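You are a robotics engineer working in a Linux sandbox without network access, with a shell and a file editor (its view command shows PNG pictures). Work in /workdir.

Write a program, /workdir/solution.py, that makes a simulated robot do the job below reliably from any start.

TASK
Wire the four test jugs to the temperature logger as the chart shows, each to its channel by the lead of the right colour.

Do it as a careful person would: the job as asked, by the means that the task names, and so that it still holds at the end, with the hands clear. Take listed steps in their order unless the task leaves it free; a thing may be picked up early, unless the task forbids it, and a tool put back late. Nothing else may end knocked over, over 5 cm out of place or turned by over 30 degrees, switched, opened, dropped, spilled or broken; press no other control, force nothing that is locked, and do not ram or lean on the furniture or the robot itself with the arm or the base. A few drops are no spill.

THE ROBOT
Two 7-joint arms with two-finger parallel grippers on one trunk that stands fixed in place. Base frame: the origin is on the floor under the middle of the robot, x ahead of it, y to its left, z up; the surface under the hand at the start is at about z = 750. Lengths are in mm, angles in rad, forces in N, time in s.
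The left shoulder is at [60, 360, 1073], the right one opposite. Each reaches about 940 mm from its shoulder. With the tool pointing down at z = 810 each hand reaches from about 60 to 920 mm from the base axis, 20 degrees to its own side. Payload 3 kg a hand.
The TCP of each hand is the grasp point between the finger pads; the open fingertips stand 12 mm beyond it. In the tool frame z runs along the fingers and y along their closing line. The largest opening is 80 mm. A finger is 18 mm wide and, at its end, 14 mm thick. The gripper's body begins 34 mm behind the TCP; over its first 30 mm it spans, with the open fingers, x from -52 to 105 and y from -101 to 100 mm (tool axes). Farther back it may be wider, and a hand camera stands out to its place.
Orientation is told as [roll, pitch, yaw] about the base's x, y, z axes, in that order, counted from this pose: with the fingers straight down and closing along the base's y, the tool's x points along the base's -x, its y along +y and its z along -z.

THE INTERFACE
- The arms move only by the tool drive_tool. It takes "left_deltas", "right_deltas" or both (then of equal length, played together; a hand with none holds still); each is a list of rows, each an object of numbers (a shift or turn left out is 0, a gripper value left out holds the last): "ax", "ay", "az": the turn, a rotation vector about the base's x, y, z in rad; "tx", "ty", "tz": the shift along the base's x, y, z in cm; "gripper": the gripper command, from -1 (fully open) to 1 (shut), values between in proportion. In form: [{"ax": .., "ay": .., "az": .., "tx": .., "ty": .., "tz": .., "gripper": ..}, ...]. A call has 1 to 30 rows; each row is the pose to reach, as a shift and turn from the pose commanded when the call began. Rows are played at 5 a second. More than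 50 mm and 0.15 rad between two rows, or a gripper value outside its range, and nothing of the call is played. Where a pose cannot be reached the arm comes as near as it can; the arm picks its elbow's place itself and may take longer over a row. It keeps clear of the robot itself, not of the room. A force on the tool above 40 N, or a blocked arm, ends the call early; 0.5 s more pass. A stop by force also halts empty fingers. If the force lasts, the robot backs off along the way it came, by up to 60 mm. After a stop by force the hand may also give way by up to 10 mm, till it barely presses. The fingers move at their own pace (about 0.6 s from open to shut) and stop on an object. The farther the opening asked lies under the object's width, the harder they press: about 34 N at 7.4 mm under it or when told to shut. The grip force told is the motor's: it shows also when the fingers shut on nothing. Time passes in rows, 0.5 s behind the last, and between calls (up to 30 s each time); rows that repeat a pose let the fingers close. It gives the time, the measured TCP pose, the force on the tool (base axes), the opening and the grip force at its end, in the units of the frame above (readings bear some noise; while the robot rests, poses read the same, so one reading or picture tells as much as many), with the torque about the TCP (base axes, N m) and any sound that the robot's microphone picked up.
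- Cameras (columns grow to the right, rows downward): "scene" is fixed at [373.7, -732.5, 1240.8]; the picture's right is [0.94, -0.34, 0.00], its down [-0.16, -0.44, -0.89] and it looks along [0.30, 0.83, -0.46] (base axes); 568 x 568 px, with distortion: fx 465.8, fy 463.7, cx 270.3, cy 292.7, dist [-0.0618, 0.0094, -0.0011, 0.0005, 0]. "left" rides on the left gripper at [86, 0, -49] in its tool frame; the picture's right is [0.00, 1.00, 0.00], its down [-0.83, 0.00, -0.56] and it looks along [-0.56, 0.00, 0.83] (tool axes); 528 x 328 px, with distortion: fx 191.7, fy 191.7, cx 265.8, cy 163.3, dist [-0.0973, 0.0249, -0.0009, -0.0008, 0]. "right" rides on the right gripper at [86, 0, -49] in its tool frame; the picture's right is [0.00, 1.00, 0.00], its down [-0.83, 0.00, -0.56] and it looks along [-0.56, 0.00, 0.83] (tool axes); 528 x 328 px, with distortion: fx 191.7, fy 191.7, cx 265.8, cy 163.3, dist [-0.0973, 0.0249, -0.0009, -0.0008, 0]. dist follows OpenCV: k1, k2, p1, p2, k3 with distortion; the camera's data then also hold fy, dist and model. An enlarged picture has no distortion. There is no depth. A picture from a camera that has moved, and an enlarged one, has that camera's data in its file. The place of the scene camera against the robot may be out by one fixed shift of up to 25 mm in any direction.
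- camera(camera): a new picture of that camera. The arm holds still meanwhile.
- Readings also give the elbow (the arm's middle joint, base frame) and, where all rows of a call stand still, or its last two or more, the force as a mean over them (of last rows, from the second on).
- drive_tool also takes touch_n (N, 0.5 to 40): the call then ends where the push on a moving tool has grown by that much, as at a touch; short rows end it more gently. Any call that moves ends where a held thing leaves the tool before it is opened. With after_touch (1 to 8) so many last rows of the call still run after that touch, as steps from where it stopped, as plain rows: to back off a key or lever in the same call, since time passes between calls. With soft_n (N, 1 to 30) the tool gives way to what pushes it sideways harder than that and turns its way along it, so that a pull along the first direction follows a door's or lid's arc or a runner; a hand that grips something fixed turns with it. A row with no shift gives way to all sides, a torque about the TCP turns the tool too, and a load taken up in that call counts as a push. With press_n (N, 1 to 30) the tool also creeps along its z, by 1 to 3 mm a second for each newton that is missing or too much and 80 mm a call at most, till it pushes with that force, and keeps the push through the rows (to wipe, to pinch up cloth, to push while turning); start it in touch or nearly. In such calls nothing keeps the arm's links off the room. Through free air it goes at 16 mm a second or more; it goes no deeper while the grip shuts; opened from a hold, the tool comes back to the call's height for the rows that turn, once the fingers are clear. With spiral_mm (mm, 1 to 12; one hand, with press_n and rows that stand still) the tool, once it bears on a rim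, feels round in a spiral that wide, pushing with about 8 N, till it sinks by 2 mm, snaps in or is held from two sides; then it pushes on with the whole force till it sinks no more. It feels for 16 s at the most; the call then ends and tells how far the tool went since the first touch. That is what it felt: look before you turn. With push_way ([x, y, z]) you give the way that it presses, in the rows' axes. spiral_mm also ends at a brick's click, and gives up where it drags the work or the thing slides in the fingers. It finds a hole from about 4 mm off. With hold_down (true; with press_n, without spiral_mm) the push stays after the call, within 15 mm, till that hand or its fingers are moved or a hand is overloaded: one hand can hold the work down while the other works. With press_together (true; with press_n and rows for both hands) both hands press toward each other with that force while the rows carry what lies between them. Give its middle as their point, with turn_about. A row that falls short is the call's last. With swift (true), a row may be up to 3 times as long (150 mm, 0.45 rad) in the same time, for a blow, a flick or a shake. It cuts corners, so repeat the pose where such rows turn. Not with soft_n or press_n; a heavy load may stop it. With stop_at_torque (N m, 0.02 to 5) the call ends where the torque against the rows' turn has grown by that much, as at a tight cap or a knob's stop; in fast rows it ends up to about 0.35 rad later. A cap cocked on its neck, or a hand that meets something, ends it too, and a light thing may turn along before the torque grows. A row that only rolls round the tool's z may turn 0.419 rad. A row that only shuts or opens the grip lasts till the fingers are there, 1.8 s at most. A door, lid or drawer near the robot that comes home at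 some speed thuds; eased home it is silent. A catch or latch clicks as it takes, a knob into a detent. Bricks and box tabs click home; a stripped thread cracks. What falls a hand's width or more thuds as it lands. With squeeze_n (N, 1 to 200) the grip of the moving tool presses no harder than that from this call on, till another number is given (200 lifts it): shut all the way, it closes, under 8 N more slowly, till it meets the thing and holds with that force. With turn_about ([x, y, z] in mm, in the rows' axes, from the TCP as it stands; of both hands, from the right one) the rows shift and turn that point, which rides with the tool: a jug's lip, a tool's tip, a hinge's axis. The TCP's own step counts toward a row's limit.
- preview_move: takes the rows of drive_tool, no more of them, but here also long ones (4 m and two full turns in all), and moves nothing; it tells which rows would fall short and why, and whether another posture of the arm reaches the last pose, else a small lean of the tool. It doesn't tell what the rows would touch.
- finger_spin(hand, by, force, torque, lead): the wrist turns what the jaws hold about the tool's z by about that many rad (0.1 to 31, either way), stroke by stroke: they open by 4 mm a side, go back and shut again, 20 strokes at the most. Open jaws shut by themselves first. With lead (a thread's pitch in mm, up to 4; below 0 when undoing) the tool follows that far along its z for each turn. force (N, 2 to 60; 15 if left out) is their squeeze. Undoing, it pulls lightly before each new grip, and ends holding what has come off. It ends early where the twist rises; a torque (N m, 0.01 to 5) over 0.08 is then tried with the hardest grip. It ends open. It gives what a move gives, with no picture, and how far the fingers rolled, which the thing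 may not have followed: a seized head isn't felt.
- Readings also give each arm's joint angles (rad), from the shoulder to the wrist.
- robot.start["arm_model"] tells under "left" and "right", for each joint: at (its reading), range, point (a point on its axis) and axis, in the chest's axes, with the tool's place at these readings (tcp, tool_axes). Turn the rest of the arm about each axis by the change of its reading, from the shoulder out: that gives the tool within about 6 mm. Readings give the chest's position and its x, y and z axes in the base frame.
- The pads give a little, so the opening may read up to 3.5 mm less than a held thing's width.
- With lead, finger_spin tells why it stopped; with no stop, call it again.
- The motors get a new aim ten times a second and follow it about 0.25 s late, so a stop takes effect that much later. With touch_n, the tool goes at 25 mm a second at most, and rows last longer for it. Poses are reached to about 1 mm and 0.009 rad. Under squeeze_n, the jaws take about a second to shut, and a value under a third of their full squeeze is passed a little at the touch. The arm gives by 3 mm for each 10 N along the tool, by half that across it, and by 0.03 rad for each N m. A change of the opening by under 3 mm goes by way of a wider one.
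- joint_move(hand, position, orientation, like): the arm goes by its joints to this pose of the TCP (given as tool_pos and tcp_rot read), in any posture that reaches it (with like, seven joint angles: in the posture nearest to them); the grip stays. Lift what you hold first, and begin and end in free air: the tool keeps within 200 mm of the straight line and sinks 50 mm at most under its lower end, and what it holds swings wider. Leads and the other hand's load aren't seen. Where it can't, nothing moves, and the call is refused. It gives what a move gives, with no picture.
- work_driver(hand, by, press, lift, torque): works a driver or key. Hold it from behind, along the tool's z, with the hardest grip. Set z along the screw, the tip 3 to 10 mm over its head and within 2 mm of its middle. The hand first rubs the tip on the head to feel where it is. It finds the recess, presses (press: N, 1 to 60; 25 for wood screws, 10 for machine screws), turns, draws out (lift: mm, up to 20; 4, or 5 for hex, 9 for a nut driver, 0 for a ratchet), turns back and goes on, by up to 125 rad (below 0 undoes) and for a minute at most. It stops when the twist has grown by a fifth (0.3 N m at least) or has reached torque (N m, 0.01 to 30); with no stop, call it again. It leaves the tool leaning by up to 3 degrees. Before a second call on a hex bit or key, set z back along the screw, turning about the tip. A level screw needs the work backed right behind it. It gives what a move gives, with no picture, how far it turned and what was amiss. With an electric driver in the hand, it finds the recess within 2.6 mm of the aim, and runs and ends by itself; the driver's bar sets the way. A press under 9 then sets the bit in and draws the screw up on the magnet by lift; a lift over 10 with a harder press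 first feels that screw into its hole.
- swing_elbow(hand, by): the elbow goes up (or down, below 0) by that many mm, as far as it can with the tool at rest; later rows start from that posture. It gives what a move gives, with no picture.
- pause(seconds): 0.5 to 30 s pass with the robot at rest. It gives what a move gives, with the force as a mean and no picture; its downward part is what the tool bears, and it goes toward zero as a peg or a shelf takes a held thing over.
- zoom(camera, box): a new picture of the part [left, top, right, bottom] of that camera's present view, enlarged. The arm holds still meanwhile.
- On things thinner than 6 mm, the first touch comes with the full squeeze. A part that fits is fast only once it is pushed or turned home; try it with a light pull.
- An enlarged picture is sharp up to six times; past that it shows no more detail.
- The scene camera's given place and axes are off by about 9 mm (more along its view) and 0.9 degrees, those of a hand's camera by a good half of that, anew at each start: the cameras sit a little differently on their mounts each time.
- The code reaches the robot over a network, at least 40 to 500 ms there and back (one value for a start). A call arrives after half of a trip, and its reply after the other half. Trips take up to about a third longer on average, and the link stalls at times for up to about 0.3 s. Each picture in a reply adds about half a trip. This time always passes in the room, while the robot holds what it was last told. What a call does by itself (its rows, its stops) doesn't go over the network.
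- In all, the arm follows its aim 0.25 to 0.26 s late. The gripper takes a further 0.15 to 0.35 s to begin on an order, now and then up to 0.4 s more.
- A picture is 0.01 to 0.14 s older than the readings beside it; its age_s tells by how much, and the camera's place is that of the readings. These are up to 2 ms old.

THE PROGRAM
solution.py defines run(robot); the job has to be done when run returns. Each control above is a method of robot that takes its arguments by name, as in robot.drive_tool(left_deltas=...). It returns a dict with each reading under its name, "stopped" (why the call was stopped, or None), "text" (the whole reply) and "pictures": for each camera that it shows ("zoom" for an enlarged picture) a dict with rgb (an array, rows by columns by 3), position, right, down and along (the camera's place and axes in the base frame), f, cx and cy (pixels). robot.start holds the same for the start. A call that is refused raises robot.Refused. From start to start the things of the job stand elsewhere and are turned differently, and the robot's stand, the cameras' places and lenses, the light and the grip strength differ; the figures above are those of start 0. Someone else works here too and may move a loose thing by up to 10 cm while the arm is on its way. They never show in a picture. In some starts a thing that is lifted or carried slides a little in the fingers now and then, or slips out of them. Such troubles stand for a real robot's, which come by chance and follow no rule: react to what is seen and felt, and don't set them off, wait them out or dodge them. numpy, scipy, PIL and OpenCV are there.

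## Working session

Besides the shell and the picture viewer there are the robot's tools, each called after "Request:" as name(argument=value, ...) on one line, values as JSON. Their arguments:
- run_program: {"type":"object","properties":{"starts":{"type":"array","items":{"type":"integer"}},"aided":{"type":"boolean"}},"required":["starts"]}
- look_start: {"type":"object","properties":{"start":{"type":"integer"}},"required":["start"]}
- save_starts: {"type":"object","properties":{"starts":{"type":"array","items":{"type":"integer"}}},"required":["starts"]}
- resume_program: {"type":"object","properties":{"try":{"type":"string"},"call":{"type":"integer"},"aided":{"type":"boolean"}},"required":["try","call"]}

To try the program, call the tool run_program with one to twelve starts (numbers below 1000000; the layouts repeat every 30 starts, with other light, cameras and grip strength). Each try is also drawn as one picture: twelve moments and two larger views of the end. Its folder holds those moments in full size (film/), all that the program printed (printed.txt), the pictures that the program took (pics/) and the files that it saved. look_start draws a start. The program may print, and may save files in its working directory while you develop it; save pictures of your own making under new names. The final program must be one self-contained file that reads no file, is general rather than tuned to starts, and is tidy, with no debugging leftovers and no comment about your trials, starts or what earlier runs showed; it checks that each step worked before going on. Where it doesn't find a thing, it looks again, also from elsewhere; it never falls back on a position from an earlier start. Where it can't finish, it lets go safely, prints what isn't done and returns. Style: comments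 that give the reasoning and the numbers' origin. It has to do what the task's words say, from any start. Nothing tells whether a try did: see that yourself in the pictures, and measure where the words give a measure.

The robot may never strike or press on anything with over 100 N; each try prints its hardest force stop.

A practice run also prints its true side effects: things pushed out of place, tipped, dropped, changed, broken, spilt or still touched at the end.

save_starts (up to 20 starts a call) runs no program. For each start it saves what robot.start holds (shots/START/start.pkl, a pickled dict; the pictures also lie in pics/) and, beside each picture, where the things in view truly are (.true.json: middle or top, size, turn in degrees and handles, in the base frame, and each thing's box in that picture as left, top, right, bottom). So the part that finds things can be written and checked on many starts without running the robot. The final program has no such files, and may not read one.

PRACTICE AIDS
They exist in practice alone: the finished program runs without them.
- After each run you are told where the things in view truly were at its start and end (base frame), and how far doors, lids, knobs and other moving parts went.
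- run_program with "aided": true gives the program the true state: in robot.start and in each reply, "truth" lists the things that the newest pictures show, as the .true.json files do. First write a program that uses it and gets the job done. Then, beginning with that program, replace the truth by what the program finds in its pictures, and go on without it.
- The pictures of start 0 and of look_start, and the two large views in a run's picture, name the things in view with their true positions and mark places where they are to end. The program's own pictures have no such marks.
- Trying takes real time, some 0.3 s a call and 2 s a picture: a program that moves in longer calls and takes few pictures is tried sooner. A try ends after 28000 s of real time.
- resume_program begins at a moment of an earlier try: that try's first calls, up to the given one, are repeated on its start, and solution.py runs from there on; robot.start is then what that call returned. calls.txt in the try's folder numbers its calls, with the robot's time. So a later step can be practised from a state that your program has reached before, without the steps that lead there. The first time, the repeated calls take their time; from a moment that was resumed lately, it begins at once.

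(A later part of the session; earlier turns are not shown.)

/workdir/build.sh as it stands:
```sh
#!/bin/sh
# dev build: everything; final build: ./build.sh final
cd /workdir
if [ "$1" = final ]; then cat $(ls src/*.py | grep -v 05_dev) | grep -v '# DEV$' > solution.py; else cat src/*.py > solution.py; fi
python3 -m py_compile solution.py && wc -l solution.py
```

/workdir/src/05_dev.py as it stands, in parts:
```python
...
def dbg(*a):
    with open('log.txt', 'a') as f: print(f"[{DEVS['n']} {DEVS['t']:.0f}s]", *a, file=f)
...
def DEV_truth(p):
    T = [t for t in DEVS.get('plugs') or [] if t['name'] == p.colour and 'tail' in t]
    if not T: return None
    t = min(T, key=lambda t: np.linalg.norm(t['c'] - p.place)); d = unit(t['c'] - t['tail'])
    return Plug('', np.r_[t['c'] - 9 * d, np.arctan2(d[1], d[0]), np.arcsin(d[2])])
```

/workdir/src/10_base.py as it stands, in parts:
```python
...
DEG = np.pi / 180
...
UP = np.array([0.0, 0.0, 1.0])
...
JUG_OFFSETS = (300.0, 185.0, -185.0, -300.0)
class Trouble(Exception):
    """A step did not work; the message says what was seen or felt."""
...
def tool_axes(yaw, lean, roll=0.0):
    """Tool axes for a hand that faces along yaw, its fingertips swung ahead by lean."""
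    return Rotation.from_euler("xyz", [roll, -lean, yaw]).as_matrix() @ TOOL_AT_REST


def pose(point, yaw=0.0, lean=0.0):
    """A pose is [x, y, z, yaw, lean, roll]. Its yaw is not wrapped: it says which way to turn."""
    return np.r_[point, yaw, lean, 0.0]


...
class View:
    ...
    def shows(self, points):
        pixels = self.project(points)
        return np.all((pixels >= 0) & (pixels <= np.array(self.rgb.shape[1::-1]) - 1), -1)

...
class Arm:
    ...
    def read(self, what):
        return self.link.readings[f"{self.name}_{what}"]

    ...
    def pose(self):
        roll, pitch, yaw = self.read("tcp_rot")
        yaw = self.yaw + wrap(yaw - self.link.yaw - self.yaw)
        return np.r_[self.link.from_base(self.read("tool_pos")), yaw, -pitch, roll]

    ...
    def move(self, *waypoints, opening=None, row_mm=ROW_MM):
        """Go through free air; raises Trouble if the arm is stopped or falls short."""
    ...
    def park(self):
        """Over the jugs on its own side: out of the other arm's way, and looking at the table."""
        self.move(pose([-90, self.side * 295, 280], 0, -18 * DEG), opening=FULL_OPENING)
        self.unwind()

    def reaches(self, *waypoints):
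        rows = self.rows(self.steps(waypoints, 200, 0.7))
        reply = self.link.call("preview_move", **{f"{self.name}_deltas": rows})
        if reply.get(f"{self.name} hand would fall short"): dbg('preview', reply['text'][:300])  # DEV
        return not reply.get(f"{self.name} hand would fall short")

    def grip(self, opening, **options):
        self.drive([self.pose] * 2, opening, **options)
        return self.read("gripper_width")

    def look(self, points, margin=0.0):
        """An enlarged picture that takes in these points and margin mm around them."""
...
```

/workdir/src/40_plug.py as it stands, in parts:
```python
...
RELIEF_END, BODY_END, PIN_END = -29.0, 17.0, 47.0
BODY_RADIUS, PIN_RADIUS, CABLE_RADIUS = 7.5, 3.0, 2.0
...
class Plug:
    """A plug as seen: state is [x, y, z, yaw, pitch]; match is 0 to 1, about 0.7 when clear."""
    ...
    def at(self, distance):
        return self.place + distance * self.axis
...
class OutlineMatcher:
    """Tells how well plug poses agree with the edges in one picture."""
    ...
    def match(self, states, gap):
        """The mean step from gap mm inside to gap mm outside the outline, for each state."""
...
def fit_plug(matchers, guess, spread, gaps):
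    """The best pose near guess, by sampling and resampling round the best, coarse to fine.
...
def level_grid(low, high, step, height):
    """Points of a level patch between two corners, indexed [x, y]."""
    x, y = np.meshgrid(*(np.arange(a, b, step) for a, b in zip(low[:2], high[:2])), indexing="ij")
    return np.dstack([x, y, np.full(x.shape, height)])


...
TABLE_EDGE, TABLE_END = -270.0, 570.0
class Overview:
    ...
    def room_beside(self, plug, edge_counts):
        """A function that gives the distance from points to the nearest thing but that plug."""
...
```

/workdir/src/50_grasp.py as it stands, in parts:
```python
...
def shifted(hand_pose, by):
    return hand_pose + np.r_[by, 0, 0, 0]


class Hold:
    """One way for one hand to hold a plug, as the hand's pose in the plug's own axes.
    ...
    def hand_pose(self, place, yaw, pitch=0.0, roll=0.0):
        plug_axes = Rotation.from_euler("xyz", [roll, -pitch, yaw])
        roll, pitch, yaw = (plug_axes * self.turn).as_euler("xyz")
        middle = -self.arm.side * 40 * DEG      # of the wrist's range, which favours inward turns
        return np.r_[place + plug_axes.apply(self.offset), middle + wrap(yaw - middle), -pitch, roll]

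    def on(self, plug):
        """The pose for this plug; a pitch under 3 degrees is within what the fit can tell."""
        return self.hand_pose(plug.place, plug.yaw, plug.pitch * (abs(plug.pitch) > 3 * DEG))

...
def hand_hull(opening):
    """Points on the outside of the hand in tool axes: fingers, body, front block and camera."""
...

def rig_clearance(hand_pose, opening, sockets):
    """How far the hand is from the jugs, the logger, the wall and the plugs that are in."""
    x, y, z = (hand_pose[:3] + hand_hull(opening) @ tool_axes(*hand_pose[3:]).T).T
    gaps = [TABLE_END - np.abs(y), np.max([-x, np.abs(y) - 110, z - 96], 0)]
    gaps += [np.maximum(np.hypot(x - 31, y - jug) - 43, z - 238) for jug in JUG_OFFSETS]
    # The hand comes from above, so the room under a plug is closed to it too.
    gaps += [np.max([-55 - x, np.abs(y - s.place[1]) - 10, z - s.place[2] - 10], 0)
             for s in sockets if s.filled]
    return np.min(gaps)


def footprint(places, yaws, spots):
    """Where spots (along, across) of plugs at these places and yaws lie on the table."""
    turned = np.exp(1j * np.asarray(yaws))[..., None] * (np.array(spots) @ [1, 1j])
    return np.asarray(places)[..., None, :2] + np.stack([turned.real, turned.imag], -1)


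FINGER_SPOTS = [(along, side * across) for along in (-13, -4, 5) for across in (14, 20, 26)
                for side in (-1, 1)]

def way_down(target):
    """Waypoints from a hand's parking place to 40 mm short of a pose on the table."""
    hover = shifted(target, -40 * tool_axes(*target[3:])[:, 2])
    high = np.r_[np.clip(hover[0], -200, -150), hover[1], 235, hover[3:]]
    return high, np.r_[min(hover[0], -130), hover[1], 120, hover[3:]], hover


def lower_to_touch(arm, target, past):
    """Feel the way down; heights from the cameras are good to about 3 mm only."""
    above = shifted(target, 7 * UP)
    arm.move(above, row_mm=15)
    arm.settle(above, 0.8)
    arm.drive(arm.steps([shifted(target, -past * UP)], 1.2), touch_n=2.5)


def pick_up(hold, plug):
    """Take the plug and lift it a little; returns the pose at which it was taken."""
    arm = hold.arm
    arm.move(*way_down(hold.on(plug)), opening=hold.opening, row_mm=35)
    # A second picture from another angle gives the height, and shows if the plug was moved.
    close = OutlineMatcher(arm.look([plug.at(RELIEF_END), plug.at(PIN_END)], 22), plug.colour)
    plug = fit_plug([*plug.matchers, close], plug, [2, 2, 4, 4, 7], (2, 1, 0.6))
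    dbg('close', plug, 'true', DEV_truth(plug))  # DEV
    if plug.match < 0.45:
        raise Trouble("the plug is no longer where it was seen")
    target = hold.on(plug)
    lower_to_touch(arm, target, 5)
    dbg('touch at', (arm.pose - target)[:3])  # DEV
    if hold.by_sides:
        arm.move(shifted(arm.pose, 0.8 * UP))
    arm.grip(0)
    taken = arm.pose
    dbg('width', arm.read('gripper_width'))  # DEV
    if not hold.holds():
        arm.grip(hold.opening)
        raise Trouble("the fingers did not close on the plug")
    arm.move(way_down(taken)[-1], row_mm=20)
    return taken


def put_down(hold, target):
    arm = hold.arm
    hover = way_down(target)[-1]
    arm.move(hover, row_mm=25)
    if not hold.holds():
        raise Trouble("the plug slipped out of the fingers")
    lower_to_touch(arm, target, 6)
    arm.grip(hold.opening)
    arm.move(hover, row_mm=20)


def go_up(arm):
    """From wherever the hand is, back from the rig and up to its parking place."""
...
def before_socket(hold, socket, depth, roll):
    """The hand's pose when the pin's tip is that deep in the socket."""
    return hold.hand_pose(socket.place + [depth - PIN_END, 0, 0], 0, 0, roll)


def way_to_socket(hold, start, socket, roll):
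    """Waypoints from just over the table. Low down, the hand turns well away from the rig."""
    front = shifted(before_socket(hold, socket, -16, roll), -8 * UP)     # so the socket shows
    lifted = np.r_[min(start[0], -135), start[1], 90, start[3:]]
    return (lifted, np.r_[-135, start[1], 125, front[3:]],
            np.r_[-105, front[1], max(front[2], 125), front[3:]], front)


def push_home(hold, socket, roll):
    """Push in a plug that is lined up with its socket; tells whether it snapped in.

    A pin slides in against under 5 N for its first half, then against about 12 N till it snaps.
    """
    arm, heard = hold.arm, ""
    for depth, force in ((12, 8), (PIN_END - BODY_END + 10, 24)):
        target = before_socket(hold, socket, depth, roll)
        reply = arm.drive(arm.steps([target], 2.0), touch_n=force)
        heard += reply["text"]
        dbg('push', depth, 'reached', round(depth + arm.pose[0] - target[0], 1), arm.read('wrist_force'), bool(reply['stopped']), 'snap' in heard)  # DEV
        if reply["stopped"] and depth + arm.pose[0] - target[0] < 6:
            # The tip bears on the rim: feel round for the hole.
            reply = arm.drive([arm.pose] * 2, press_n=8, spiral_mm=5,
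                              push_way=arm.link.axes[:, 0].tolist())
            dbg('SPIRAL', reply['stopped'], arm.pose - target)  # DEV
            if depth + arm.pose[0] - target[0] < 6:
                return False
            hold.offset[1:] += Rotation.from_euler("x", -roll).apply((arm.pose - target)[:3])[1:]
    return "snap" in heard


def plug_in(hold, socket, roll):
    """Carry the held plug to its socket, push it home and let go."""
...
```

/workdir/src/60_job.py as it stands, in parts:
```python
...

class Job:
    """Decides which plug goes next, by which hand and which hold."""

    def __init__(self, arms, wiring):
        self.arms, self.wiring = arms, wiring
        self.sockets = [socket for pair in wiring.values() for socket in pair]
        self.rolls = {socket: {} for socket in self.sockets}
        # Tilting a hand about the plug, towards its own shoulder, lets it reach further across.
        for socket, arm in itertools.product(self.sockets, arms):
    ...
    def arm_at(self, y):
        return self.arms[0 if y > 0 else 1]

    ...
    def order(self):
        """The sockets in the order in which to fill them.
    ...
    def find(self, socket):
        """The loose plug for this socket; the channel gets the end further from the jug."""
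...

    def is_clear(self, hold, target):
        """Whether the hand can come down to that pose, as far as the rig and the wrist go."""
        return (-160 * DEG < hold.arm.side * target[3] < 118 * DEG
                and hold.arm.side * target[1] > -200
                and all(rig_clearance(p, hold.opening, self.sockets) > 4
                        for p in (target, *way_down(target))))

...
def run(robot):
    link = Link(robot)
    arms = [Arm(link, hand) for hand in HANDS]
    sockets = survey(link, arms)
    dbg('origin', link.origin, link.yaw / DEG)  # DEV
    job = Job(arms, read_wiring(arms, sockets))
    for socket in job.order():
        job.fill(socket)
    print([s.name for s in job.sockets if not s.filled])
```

View /workdir/v/b.png

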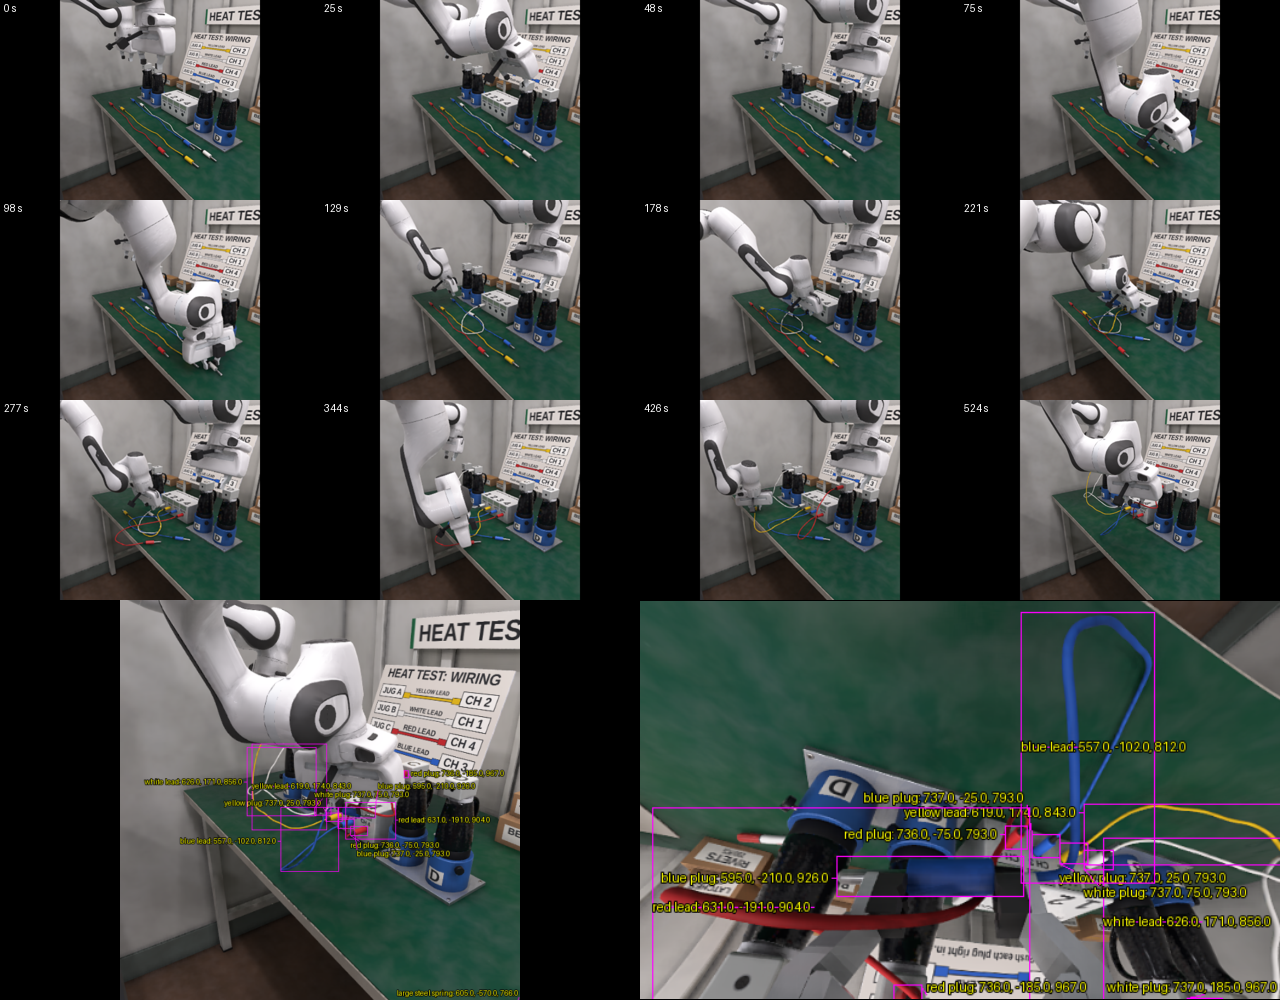

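View /workdir/v/a.png

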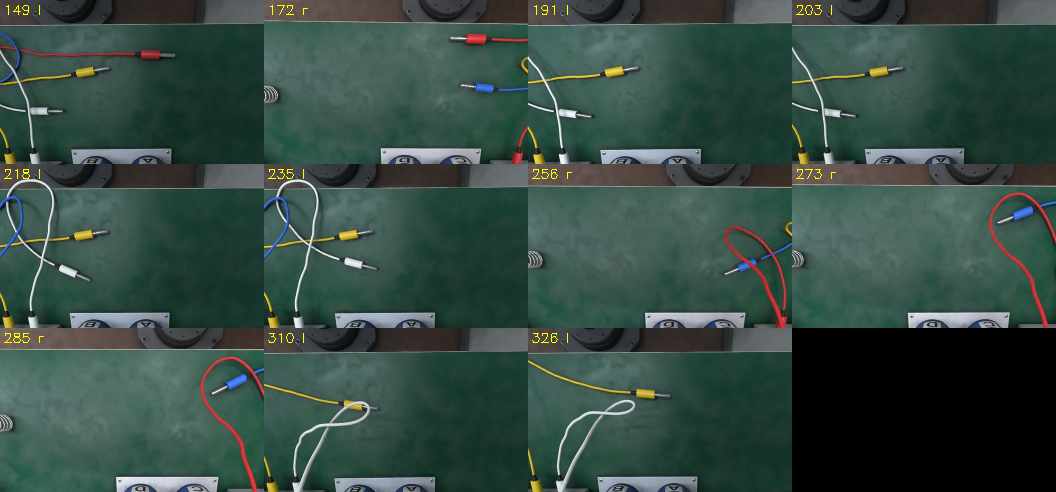

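```bash
cd /workdir; for s in 0 1 5 25; do echo "== $s $(grep origin runs/009_start$s/log.txt)"; grep -E "find|push|SPIRAL|touch at|width" runs/009_start$s/log.txt | sed -E 's/\[[0-9]+ [0-9]+s\] //; s/find (channel|jug) (.) (.)[a-z]* .*/\n\2\3/; s/touch at \[ *[-0-9.]+ +[-0-9.]+ +([-0-9.]+) *\]/t\1/; s/push [0-9.]+ reached/d/; s/SPIRAL.*/SPIRAL/; s/width /w/; s/True/T/g; s/False/F/g' | tr '\n' ' ' | sed -E 's/  ([1-4A-D][lr])/\n\1/g'; echo; done; grep -h "touch_n': 24" runs/009_start25/trace.txt | cut -c130-600 | sed -n '1p;8p'; sed -n '281,282p' runs/009_start25/calls.txt | cut -c1-400
```

```text
== 0 [34 51s] origin [745.25 -50.08 750.9 ] 0.14110008107969424
 1r t-2.49 w32.7
1r t-1.42 w13.6 d 11.8 [-3.9, -1.6, -0.2] F F d 30.5 [-1.3, 0.0, -0.2] T T
2r t-2.48 w32.8
2r t-2.36 w13.7 d 12.3 [-3.9, -0.5, 2.2] F F d 30.6 [0.1, 0.1, -1.2] T T
3l t-1.84 w32.8
3l t-2.6 w13.6 d 11.4 [-1.5, 0.8, 3.3] F F d 31.3 [0.7, 0.2, -0.2] T T
4l t-1.36 w33.0
4l t-1.92 w13.8 d 11.8 [-0.8, 0.2, 2.3] F F d 32.3 [-0.3, -0.4, 0.1] T T
Cr t-1.39 w13.6 d 11.7 [-2.1, 2.3, 0.1] F F d 29.3 [-5.0, 0.7, 2.5] T T
Bl t-2.14 w32.8
Bl t-1.9 w13.8 d 11.6 [-3.5, 1.7, 3.7] F F d 30.2 [-3.3, 0.9, 1.4] T T
Dr t-1.91 w32.7
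Dr t-1.52 w32.7
Dr t-1.26 w33.0
Dr t-1.66 w33.0
Dr t-1.98 w32.8
Dr t-1.84 w13.5 d 8.7 [4.3, 0.8, -0.3] T F d 25.9 [-2.8, -2.3, 2.2] T T
Al t-2.84 w14.0 d 11.5 [-2.8, -0.8, -0.4] F F d 29.1 [-4.1, -1.0, 0.8] T T 
== 1 [34 48s] origin [695.57   0.34 750.42] 0.13075880591031266
 1r t-2.13 w33.1
1r t-0.87 w13.7 d 11.1 [-4.1, -2.1, 2.5] F F d 35.0 [-17.1, -6.3, 3.6] F T
3l t-2.31 w14.2 d 1.2 [-1.4, 0.5, 0.2] T F SPIRAL d 30.6 [0.4, -0.4, -0.6] T T
2r t-0.93 w13.8 d 12.3 [-2.8, -2.2, 2.4] F F d 31.1 [6.1, 0.9, -2.4] T T
4l t-0.27 w13.8 d 11.9 [-3.9, 3.7, -0.5] F F d 34.6 [-17.8, 7.2, 0.3] F T
Bl t-1.31 w14.0 d 11.3 [-1.3, -1.4, 2.0] F F d 32.8 [-0.2, 0.0, -0.9] T T
Cr t-0.9 w33.2
Cr t-0.68 w13.9 d 10.6 [-4.5, 0.9, 2.5] F F d 35.9 [-18.9, -3.5, 3.9] F T
Dr t-1.53 w33.0
Dr t-1.83 w13.9 d -1.9 [-0.9, -0.2, 0.7] T F SPIRAL d 26.4 [-2.5, 0.7, 0.0] T T
Al t-1.41 w14.1 d 11.2 [-2.8, -0.3, 1.6] F F d 35.8 [-21.4, -0.2, 4.9] F T 
== 5 [35 43s] origin [645.13 100.01 749.51] -0.18729032529015371
 1r t-1.44 w32.9
1r t-0.8 w13.7 d 11.6 [-2.3, -1.7, 2.0] F F d 32.7 [-22.1, -6.6, 4.0] F T
3l t-0.96 w33.2
3l t-0.08 w13.7 d 10.7 [-1.1, -0.6, 1.1] F F d 31.6 [-0.4, -0.6, -0.2] T T
2r t-1.88 w14.1 d 10.6 [-3.2, -1.6, 1.0] F F d 30.0 [-0.8, -2.0, 0.4] T T
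4l t-0.77 w13.7 d 11.1 [-2.1, -0.3, 1.5] F F d 33.0 [-23.1, 4.0, 5.3] F T
Cr t-2.27 w13.7 d 11.1 [-3.6, 0.1, 1.6] F F d 28.4 [-3.1, 1.1, -0.2] T T
Bl t3.32 w2.8
Bl t-0.87 w33.0
Bl t-0.11 w33.1
Bl t0.33 w13.9 d 11.6 [-3.6, -0.4, 1.2] F F d 31.7 [0.3, 0.5, -2.0] T T
Dr t-0.53 w33.0
Dr t0.44 w0.0
Dr t2.69 w13.4 d -0.2 [0.2, -0.1, -0.8] T F SPIRAL d 34.0 [-23.6, -1.4, 2.2] F T
Al t-0.32 w33.0
Al t-1.07 w13.8 d 11.4 [-2.5, 0.4, -0.6] F F d 28.4 [-3.7, 1.2, 0.0] T T 
== 25 [34 39s] origin [744.47  -0.07 751.98] -0.205068492667335
 1r t-3.71 w33.0
1r t-3.64 w13.3 d 11.2 [-3.1, 1.7, 1.1] F F d 29.3 [-2.5, 0.3, 0.0] T T
3l t-1.38 w32.9
3l t-3.21 w13.7 d 11.6 [0.6, -1.8, -2.6] F F d 33.9 [-17.1, 0.8, -0.7] F T
2r t-4.07 w13.6 d 11.0 [-3.4, -0.7, 1.5] F F d 30.0 [-0.4, -0.4, 0.1] T T
4l t-1.27 w13.7 d 11.3 [-0.9, -1.2, -2.7] F F d 31.9 [-4.8, 2.5, 0.2] T T
Bl t-2.58 w32.9
Bl t-1.48 w13.8 d 11.3 [0.0, 1.3, 2.8] F F d 31.7 [-4.5, 1.8, 0.9] T T
Cr t-2.8 w13.8 d 11.7 [-0.4, 1.4, 0.8] F F d 29.0 [-3.4, 2.1, 1.7] T T
Al t-2.11 w32.8
Al t-0.84 w32.7
Al t-1.43 w13.7 d 10.3 [-5.0, 1.4, 0.2] F F d 28.5 [-3.2, 0.9, -0.9] T T
Dr t1.42 w13.6 d 10.9 [-2.2, -0.8, -1.5] F F d 26.5 [-5.0, -1.1, -1.2] T F d 11.1 [-2.7, -1.8, -0.8] F F d 24.8 [-5.6, -0.5, 0.5] T F d 12.1 [-2.4, -0.7, -0.6] F F d 25.0 [-4.5, -0.6, 1.1] T F
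Dr t-4.9 w32.6 
: 24} ['heard: snap', "stopped in row 15 (right hand): the force on the tool changed by as much as was asked; the commanded pose now lies on the row's line, as far along as "]
uch_n': 24} ["stopped in row 14 (right hand): the force on the tool changed by as much as was asked; the commanded pose now lies on the row's line, as far along as "]
281 429.7 s drive_tool
282 433.7 s drive_tool
```

```bash
cd /workdir && grep -n "" runs/009_start25/calls.txt | awk -F'[: ]+' '$3>463 && $3<475' | head; cat > solution.py <<'E'
import numpy as np
def run(robot):
    for k in range(13):
        r = robot.drive_tool(right_deltas=[dict(tx=0.1), dict(tx=0.2)] if k else [dict(tx=.3), dict(tx=.6)])
        c = None
        if k % 3 == 0:
            p = robot.camera(camera='right')
            c = [(t['centre'], t.get('tilt')) for t in p['truth'] if t['name'] == 'blue plug' and t['centre'][2] > 900]
        print(r['right_tool_pos'], r['right_wrist_force'], 'snap' in r['text'], c)
        if r['right_wrist_force'][0] < -32 or r['stopped']: break
E
```

```text
302:302 463.7 s drive_tool
303:303 463.8 s zoom
304:304 465.0 s drive_tool
305:305 467.7 s drive_tool
306:306 471.1 s drive_tool
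307:307 473.5 s drive_tool
308:308 473.7 s zoom
309:309 474.8 s drive_tool
```

Request:
resume_program(try="009_start25", call=305, aided=true)

```text
start 25: the program ran to its end; ended at 480 s after 15 calls; force stops 0; side effects: ht blue lead b is still touched; picture: runs/010_start25/film.png
truly, at the start (base frame, mm): yellow lead middle [566.0, -42.0, 753.0]; yellow plug middle [557.0, 235.0, 757.0], turned -178.0 degrees; yellow plug middle [573.0, -318.0, 757.0], turned -179.0 degrees; white lead middle [665.0, -56.0, 753.0]; white plug middle [678.0, 220.0, 757.0], turned -177.0 degrees; white plug middle [650.0, -333.0, 757.0], turned 175.0 degrees; red lead middle [526.0, 58.0, 753.0]; red plug middle [528.0, 335.0, 757.0], turned -180.0 degrees; red plug middle [523.0, -219.0, 757.0], turned 179.0 degrees; blue lead middle [654.0, 38.0, 753.0]; blue plug middle [669.0, 315.0, 757.0], turned 177.0 degrees; blue plug middle [637.0, -238.0, 757.0], turned 176.0 degrees
truly, at the end (base frame, mm): yellow lead middle [619.0, 174.0, 843.0]; yellow plug middle [737.0, 300.0, 967.0], turned 90.0 degrees; yellow plug middle [737.0, 25.0, 793.0], turned -97.0 degrees; white lead middle [626.0, 171.0, 856.0]; white plug middle [737.0, 185.0, 967.0], turned -91.0 degrees; white plug middle [737.0, 75.0, 793.0], turned 90.0 degrees; red lead middle [700.0, -215.0, 894.0]; red plug middle [737.0, -75.0, 793.0], turned 91.0 degrees; red plug middle [737.0, -186.0, 967.0], turned -90.0 degrees; blue lead middle [662.0, -174.0, 825.0]; blue plug middle [737.0, -25.0, 793.0], turned 91.0 degrees; blue plug middle [735.0, -300.0, 967.0], turned -90.0 degrees; large steel spring middle [605.0, -570.0, 766.0], turned -90.0 degrees; marker pen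 middle [975.0, -440.0, 759.0], turned -70.0 degrees; box of springs middle [1100.0, -330.0, 850.0], turned -96.0 degrees; black lid housing middle [761.0, -660.0, 779.0], turned -90.0 degrees
[706.9, -300.2, 977.8] [-2.9, -0.6, -2.6] False [([724.0, -300.0, 967.0], 90)]
[708.3, -300.0, 977.9] [-4.7, -0.7, -1.2] False None
[709.6, -300.3, 977.8] [-9.5, -0.3, -0.8] False None
[711.4, -300.1, 977.9] [-10.0, -1.7, -1.5] False [([728.0, -300.0, 967.0], 90)]
[713.8, -300.2, 977.9] [-9.4, -0.6, 0.7] False None
[715.5, -300.2, 977.9] [-9.3, -0.3, -0.6] False None
[716.4, -300.3, 977.9] [-12.2, 0.5, -0.3] False [([733.0, -300.0, 967.0], 90)]
[717.0, -300.3, 977.9] [-17.8, -1.8, 0.4] False None
[717.7, -300.0, 977.8] [-25.6, -0.6, 2.7] False None
[718.1, -299.9, 977.9] [-28.8, -2.0, 1.8] False [([735.0, -300.0, 967.0], 90)]
[718.4, -300.2, 977.2] [-32.4, -1.3, 2.2] False None
```

```bash
cd /workdir && python3 - <<'E'
p='src/50_grasp.py'; s=open(p).read()
a=s.index("def rig_clearance"); b=s.index("def footprint")
s=s[:a]+'''def clearance(hand_pose, opening, sockets, loops):
    """How far the hand is from the wall, the logger, the jugs, the plugs that are in, and loops.

    The hand comes from above, so the room under each of these is closed to it too.
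    """
    x, y, z = (hand_pose[:3] + hand_hull(opening) @ tool_axes(*hand_pose[3:]).T).T
    gaps = [TABLE_END - np.abs(y), np.max([-x, np.abs(y) - 110, z - 96], 0)]
    gaps += [np.maximum(np.hypot(x - 31, y - jug) - 43, z - 238) for jug in JUG_OFFSETS]
    gaps += [np.max([-55 - x, np.abs(y - s.place[1]) - 10, z - s.place[2] - 10], 0)
             for s in sockets if s.filled]
    # A finished lead stands out from its jug in a loop, which may swing 70 mm to the outside.
    gaps += [np.maximum(np.sign(jug.place[1]) * (y - jug.place[1]) - 70, z - 230) for jug in loops]
    return np.min(gaps)


'''+s[b:]
s=s.replace("hover[1], 235, hover[3:]]","hover[1], 260, hover[3:]]")
s=s.replace('''def lower_to_touch(arm, target, past):''','''def lower_to_touch(arm, target):''').replace("-past * UP)], 1.2), touch_n=2.5)","-7 * UP)], 1.2), touch_n=3.5)").replace("lower_to_touch(arm, target, 5)","lower_to_touch(arm, target)").replace("lower_to_touch(arm, target, 6)","lower_to_touch(arm, target)")
a=s.index("def way_to_socket"); b=s.index("def push_home")
s=s[:a]+'''def way_to_socket(hold, start, socket, roll):
    """Waypoints from just over the table.

    The hand sets off for the socket as it rises, so as not to drag the lead's other end, and
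    does its turning well away from the jugs.
    """
    front = shifted(before_socket(hold, socket, -16, roll), -8 * UP)     # so the socket shows
    aside = start[1] + np.clip((front[1] - start[1]) / 2, -150, 150)
    height = max(front[2], 125)
    return np.r_[-140, aside, height, front[3:]], np.r_[-105, front[1], height, front[3:]], front


'''+s[b:]
open(p,'w').write(s)

p='src/60_job.py'; s=open(p).read()
a=s.index("    def is_clear"); b=s.index("def run(")
s=s[:a]+'''    def is_clear(self, hold, target, loops=()):
        """Whether the hand can come down to that pose, as far as the rig and the wrist go."""
        return (-160 * DEG < hold.arm.side * target[3] < 118 * DEG
                and hold.arm.side * target[1] > -200
                and all(clearance(p, hold.opening, self.sockets, loops) > 4
                        for p in (target, *way_down(target))))

    def direct_hold(self, plug, overview, socket, loops):
        """A hold by the sides with which a hand can take the plug to its socket, or None."""
        if has_finger_room(plug, overview):
            for arm in sorted(self.rolls[socket], key=lambda arm: -arm.side * plug.place[1]):
                hold = Hold(arm)
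                target = hold.on(plug)
                if self.is_clear(hold, target, loops) and arm.reaches(*way_down(target), target):
                    return hold
        return None

    def better_places(self, plug, overview, socket, loops):
        """Places and yaws from which the plug could be taken by its sides, the best first.

        A cable is springy, so a plug stays put only if it is drawn rather than pushed, and
        points away from where the cable lay some 170 mm behind it.
        """
        anchor = plug.at(-170)
        places = level_grid([TABLE_EDGE + 45, -450], [-70, 451], 6.0, BODY_RADIUS).reshape(-1, 3)
        for other in self.wiring[plug.colour]:
            if other.filled:
                places = places[np.linalg.norm(places - other.place, axis=1) < LEAD_REACH]
        offsets = (places - anchor)[:, :2]
        yaws, pull = np.arctan2(offsets[:, 1], offsets[:, 0]), np.hypot(*offsets.T) - 170
        spots = FINGER_SPOTS + [(along, 0) for along in range(-30, 50, 10)]
        room = overview.room_beside(plug, edge_counts=True)(footprint(places, yaws, spots)).min(1)
        cost = (np.linalg.norm(places - plug.place, axis=1) + 3 * np.maximum(-pull, 0)
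                + 15 * np.maximum(12 - room, 0) + 200 * (room < 5))
        takers = [Hold(arm) for arm in self.rolls[socket]]
        for index in np.argsort(cost):
            # The 8 mm and 6 degrees leave room for the plug to roll and turn when let go.
            if any(all(self.is_clear(taker, taker.hand_pose(places[index] + [8, 0, 0], yaw), loops)
                       for yaw in yaws[index] + np.array([-6, 6]) * DEG) for taker in takers):
                dbg('place', places[index], round(yaws[index] / DEG), 'room', room[index], 'pull', pull[index].round())  # DEV
                yield places[index], yaws[index]

    def shift(self, plug, overview, socket, loops):
        """Move a plug that cannot be taken straight to its socket to where it can."""
        own = self.arm_at(plug.place[1])
        kinds = [(0, 15)] if has_finger_room(plug, overview) else []
        kinds += [(turn, lean) for lean in (15, 23, 30) for turn in (-90, 90)]
        holds = [Hold(arm, *kind) for arm in (own, self.arm_at(-own.side)) for kind in kinds]
        holds = [hold for hold in holds if self.is_clear(hold, hold.on(plug))]
        places = self.better_places(plug, overview, socket, loops)
        for place, yaw in itertools.islice(places, 0, 60, 10):
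            for hold in holds:
                source, target = hold.on(plug), hold.hand_pose(place, yaw)
                if self.is_clear(hold, target) and hold.arm.reaches(*way_down(source), source,
                                                                    target):
                    pick_up(hold, plug)
                    put_down(hold, target)
                    return
        raise Trouble("no hand can get at the plug")

    def work_on(self, socket, loops):
        """One step with the plug for that socket; tells whether it was the last one."""
        plug, overview = self.find(socket)
        hold = self.direct_hold(plug, overview, socket, loops)
        if hold is None:
            self.shift(plug, overview, socket, loops)
        elif not loops:
            taken = pick_up(hold, plug)
            try:
                plug_in(hold, socket, self.rolls[socket][hold.arm])
            except Trouble:
                if hold.holds():
                    way = way_to_socket(Hold(hold.arm), taken, socket, 0)
                    hold.arm.move(*way[-2::-1], row_mm=25)
                    put_down(hold, taken)
                raise
        return hold is not None

    def hands_up(self):
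        for arm in self.arms:
            if arm.pose[4] > -10 * DEG or arm.pose[2] < 270:
                if arm.read("gripper_force") > 10:
                    arm.grip(arm.read("gripper_width") + 12)
                go_up(arm)

    def fill(self, socket, loops=()):
        """Plug in that socket's plug or, given loops, only lay it ready outside of them."""
        for _ in range(7):
            done = False
            try:
                done = self.work_on(socket, loops)
            except Trouble as trouble:
                print(f"{socket.colour} plug for {socket.name}: {trouble}")
                dbg('TROUBLE', socket.name, trouble)  # DEV
            self.hands_up()
            if done:
                return

    def fill_all(self, order):
        jugs = [jug for _, jug in self.wiring.values()]
        for socket in order:
            if not socket.filled:
                # A hand that reaches under a finished loop catches it and pulls a plug out.
                for jug in jugs:
                    if socket in jugs and not jug.filled and jug.place[1] / socket.place[1] > 1:
                        self.fill(jug, loops=[socket])
                self.fill(socket)

    def inspect(self):
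        """Look at all plugs from above, where a gap between body and socket shows."""
        for arm, middle in ((self.arms[0], 240), (self.arms[0], 0), (self.arms[1], -240)):
            sockets = [s for s in self.sockets if abs(s.place[1] - middle) < 120]
            arm.move(pose([-20, middle, 320], 0, -18 * DEG))
            view = arm.look([s.place - [25, 0, 0] for s in sockets], 35)
            arm.park()
            for socket in sockets:
                home = Plug(socket.colour, np.r_[socket.place - [BODY_END, 0, 0], 0, 0])
                plug = fit_plug([OutlineMatcher(view, socket.colour)], home, [6, 1, 0.5, 1.5, 1],
                                (2, 1, 0.6))
                dbg('inspect', socket.name, plug.place - home.place, round(plug.match, 2), DEV_truth(plug))  # DEV


'''+s[b:]
s=s.replace('''    for socket in job.order():
        job.fill(socket)
''','''    job.fill_all(job.order())
    job.inspect()
''')
s=s.replace('''class Job:''','''LEAD_REACH = 460.0      # from one socket; a lead is 550 mm long, and its bends take the rest


class Job:''')
open(p,'w').write(s)
p='src/50_grasp.py'; s=open(p).read()
s=s.replace('''def way_down(''','''def has_finger_room(plug, overview):
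    room = overview.room_beside(plug, edge_counts=False)
    return room(footprint(plug.place, plug.yaw, FINGER_SPOTS)).min() > 2.5


def way_down(''')
open(p,'w').write(s)
E
cat > dev/sum.py <<'E'
import sys,re,glob
# one line per start: steps taken
for d in sorted(glob.glob(f'/workdir/runs/{sys.argv[1]}'+('' if '_' in sys.argv[1] else '_*')),key=lambda d:int(d.split('start')[1])):
    o=[]
    for l in open(d+'/log.txt'):
        m=re.match(r'\[(\d+) (\d+)s\] (\S+) ?(.*)',l)
        if not m: continue
        n,t,k,r=m.groups()
        if k=='find': w=r.split(); o.append(f' {w[1]}{w[2][0]}'+('' if w[3]=='None' else w[3])+('?' if '[] true' in r else ''))
        elif k=='width': w=float(r); o.append('e' if 29<w<37 else 's' if 10<w<17 else f'(w{w})')
        elif k=='SPIRAL': o.append('@')
        elif k=='push' and r.startswith('40'): o.append('+' if r.endswith('True') else '-')
        elif k=='TROUBLE': o.append(f'[!{n} {" ".join(r.split()[2:])[:38]}]')
        elif k=='preview': o.append('p')
        elif k=='tug': o.append('T')
        elif k=='inspect':
            x=re.search(r'\[\s*(\S+).*?\] (\S+)',r); 
            if abs(float(x[1]))>1.5 or float(x[2])<.5: o.append(f' I{r.split()[1]}({x[1]},{x[2]})')
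    print(d.split('start')[1]+':',''.join(o))
E
./build.sh
```

```text
1160 solution.py
```

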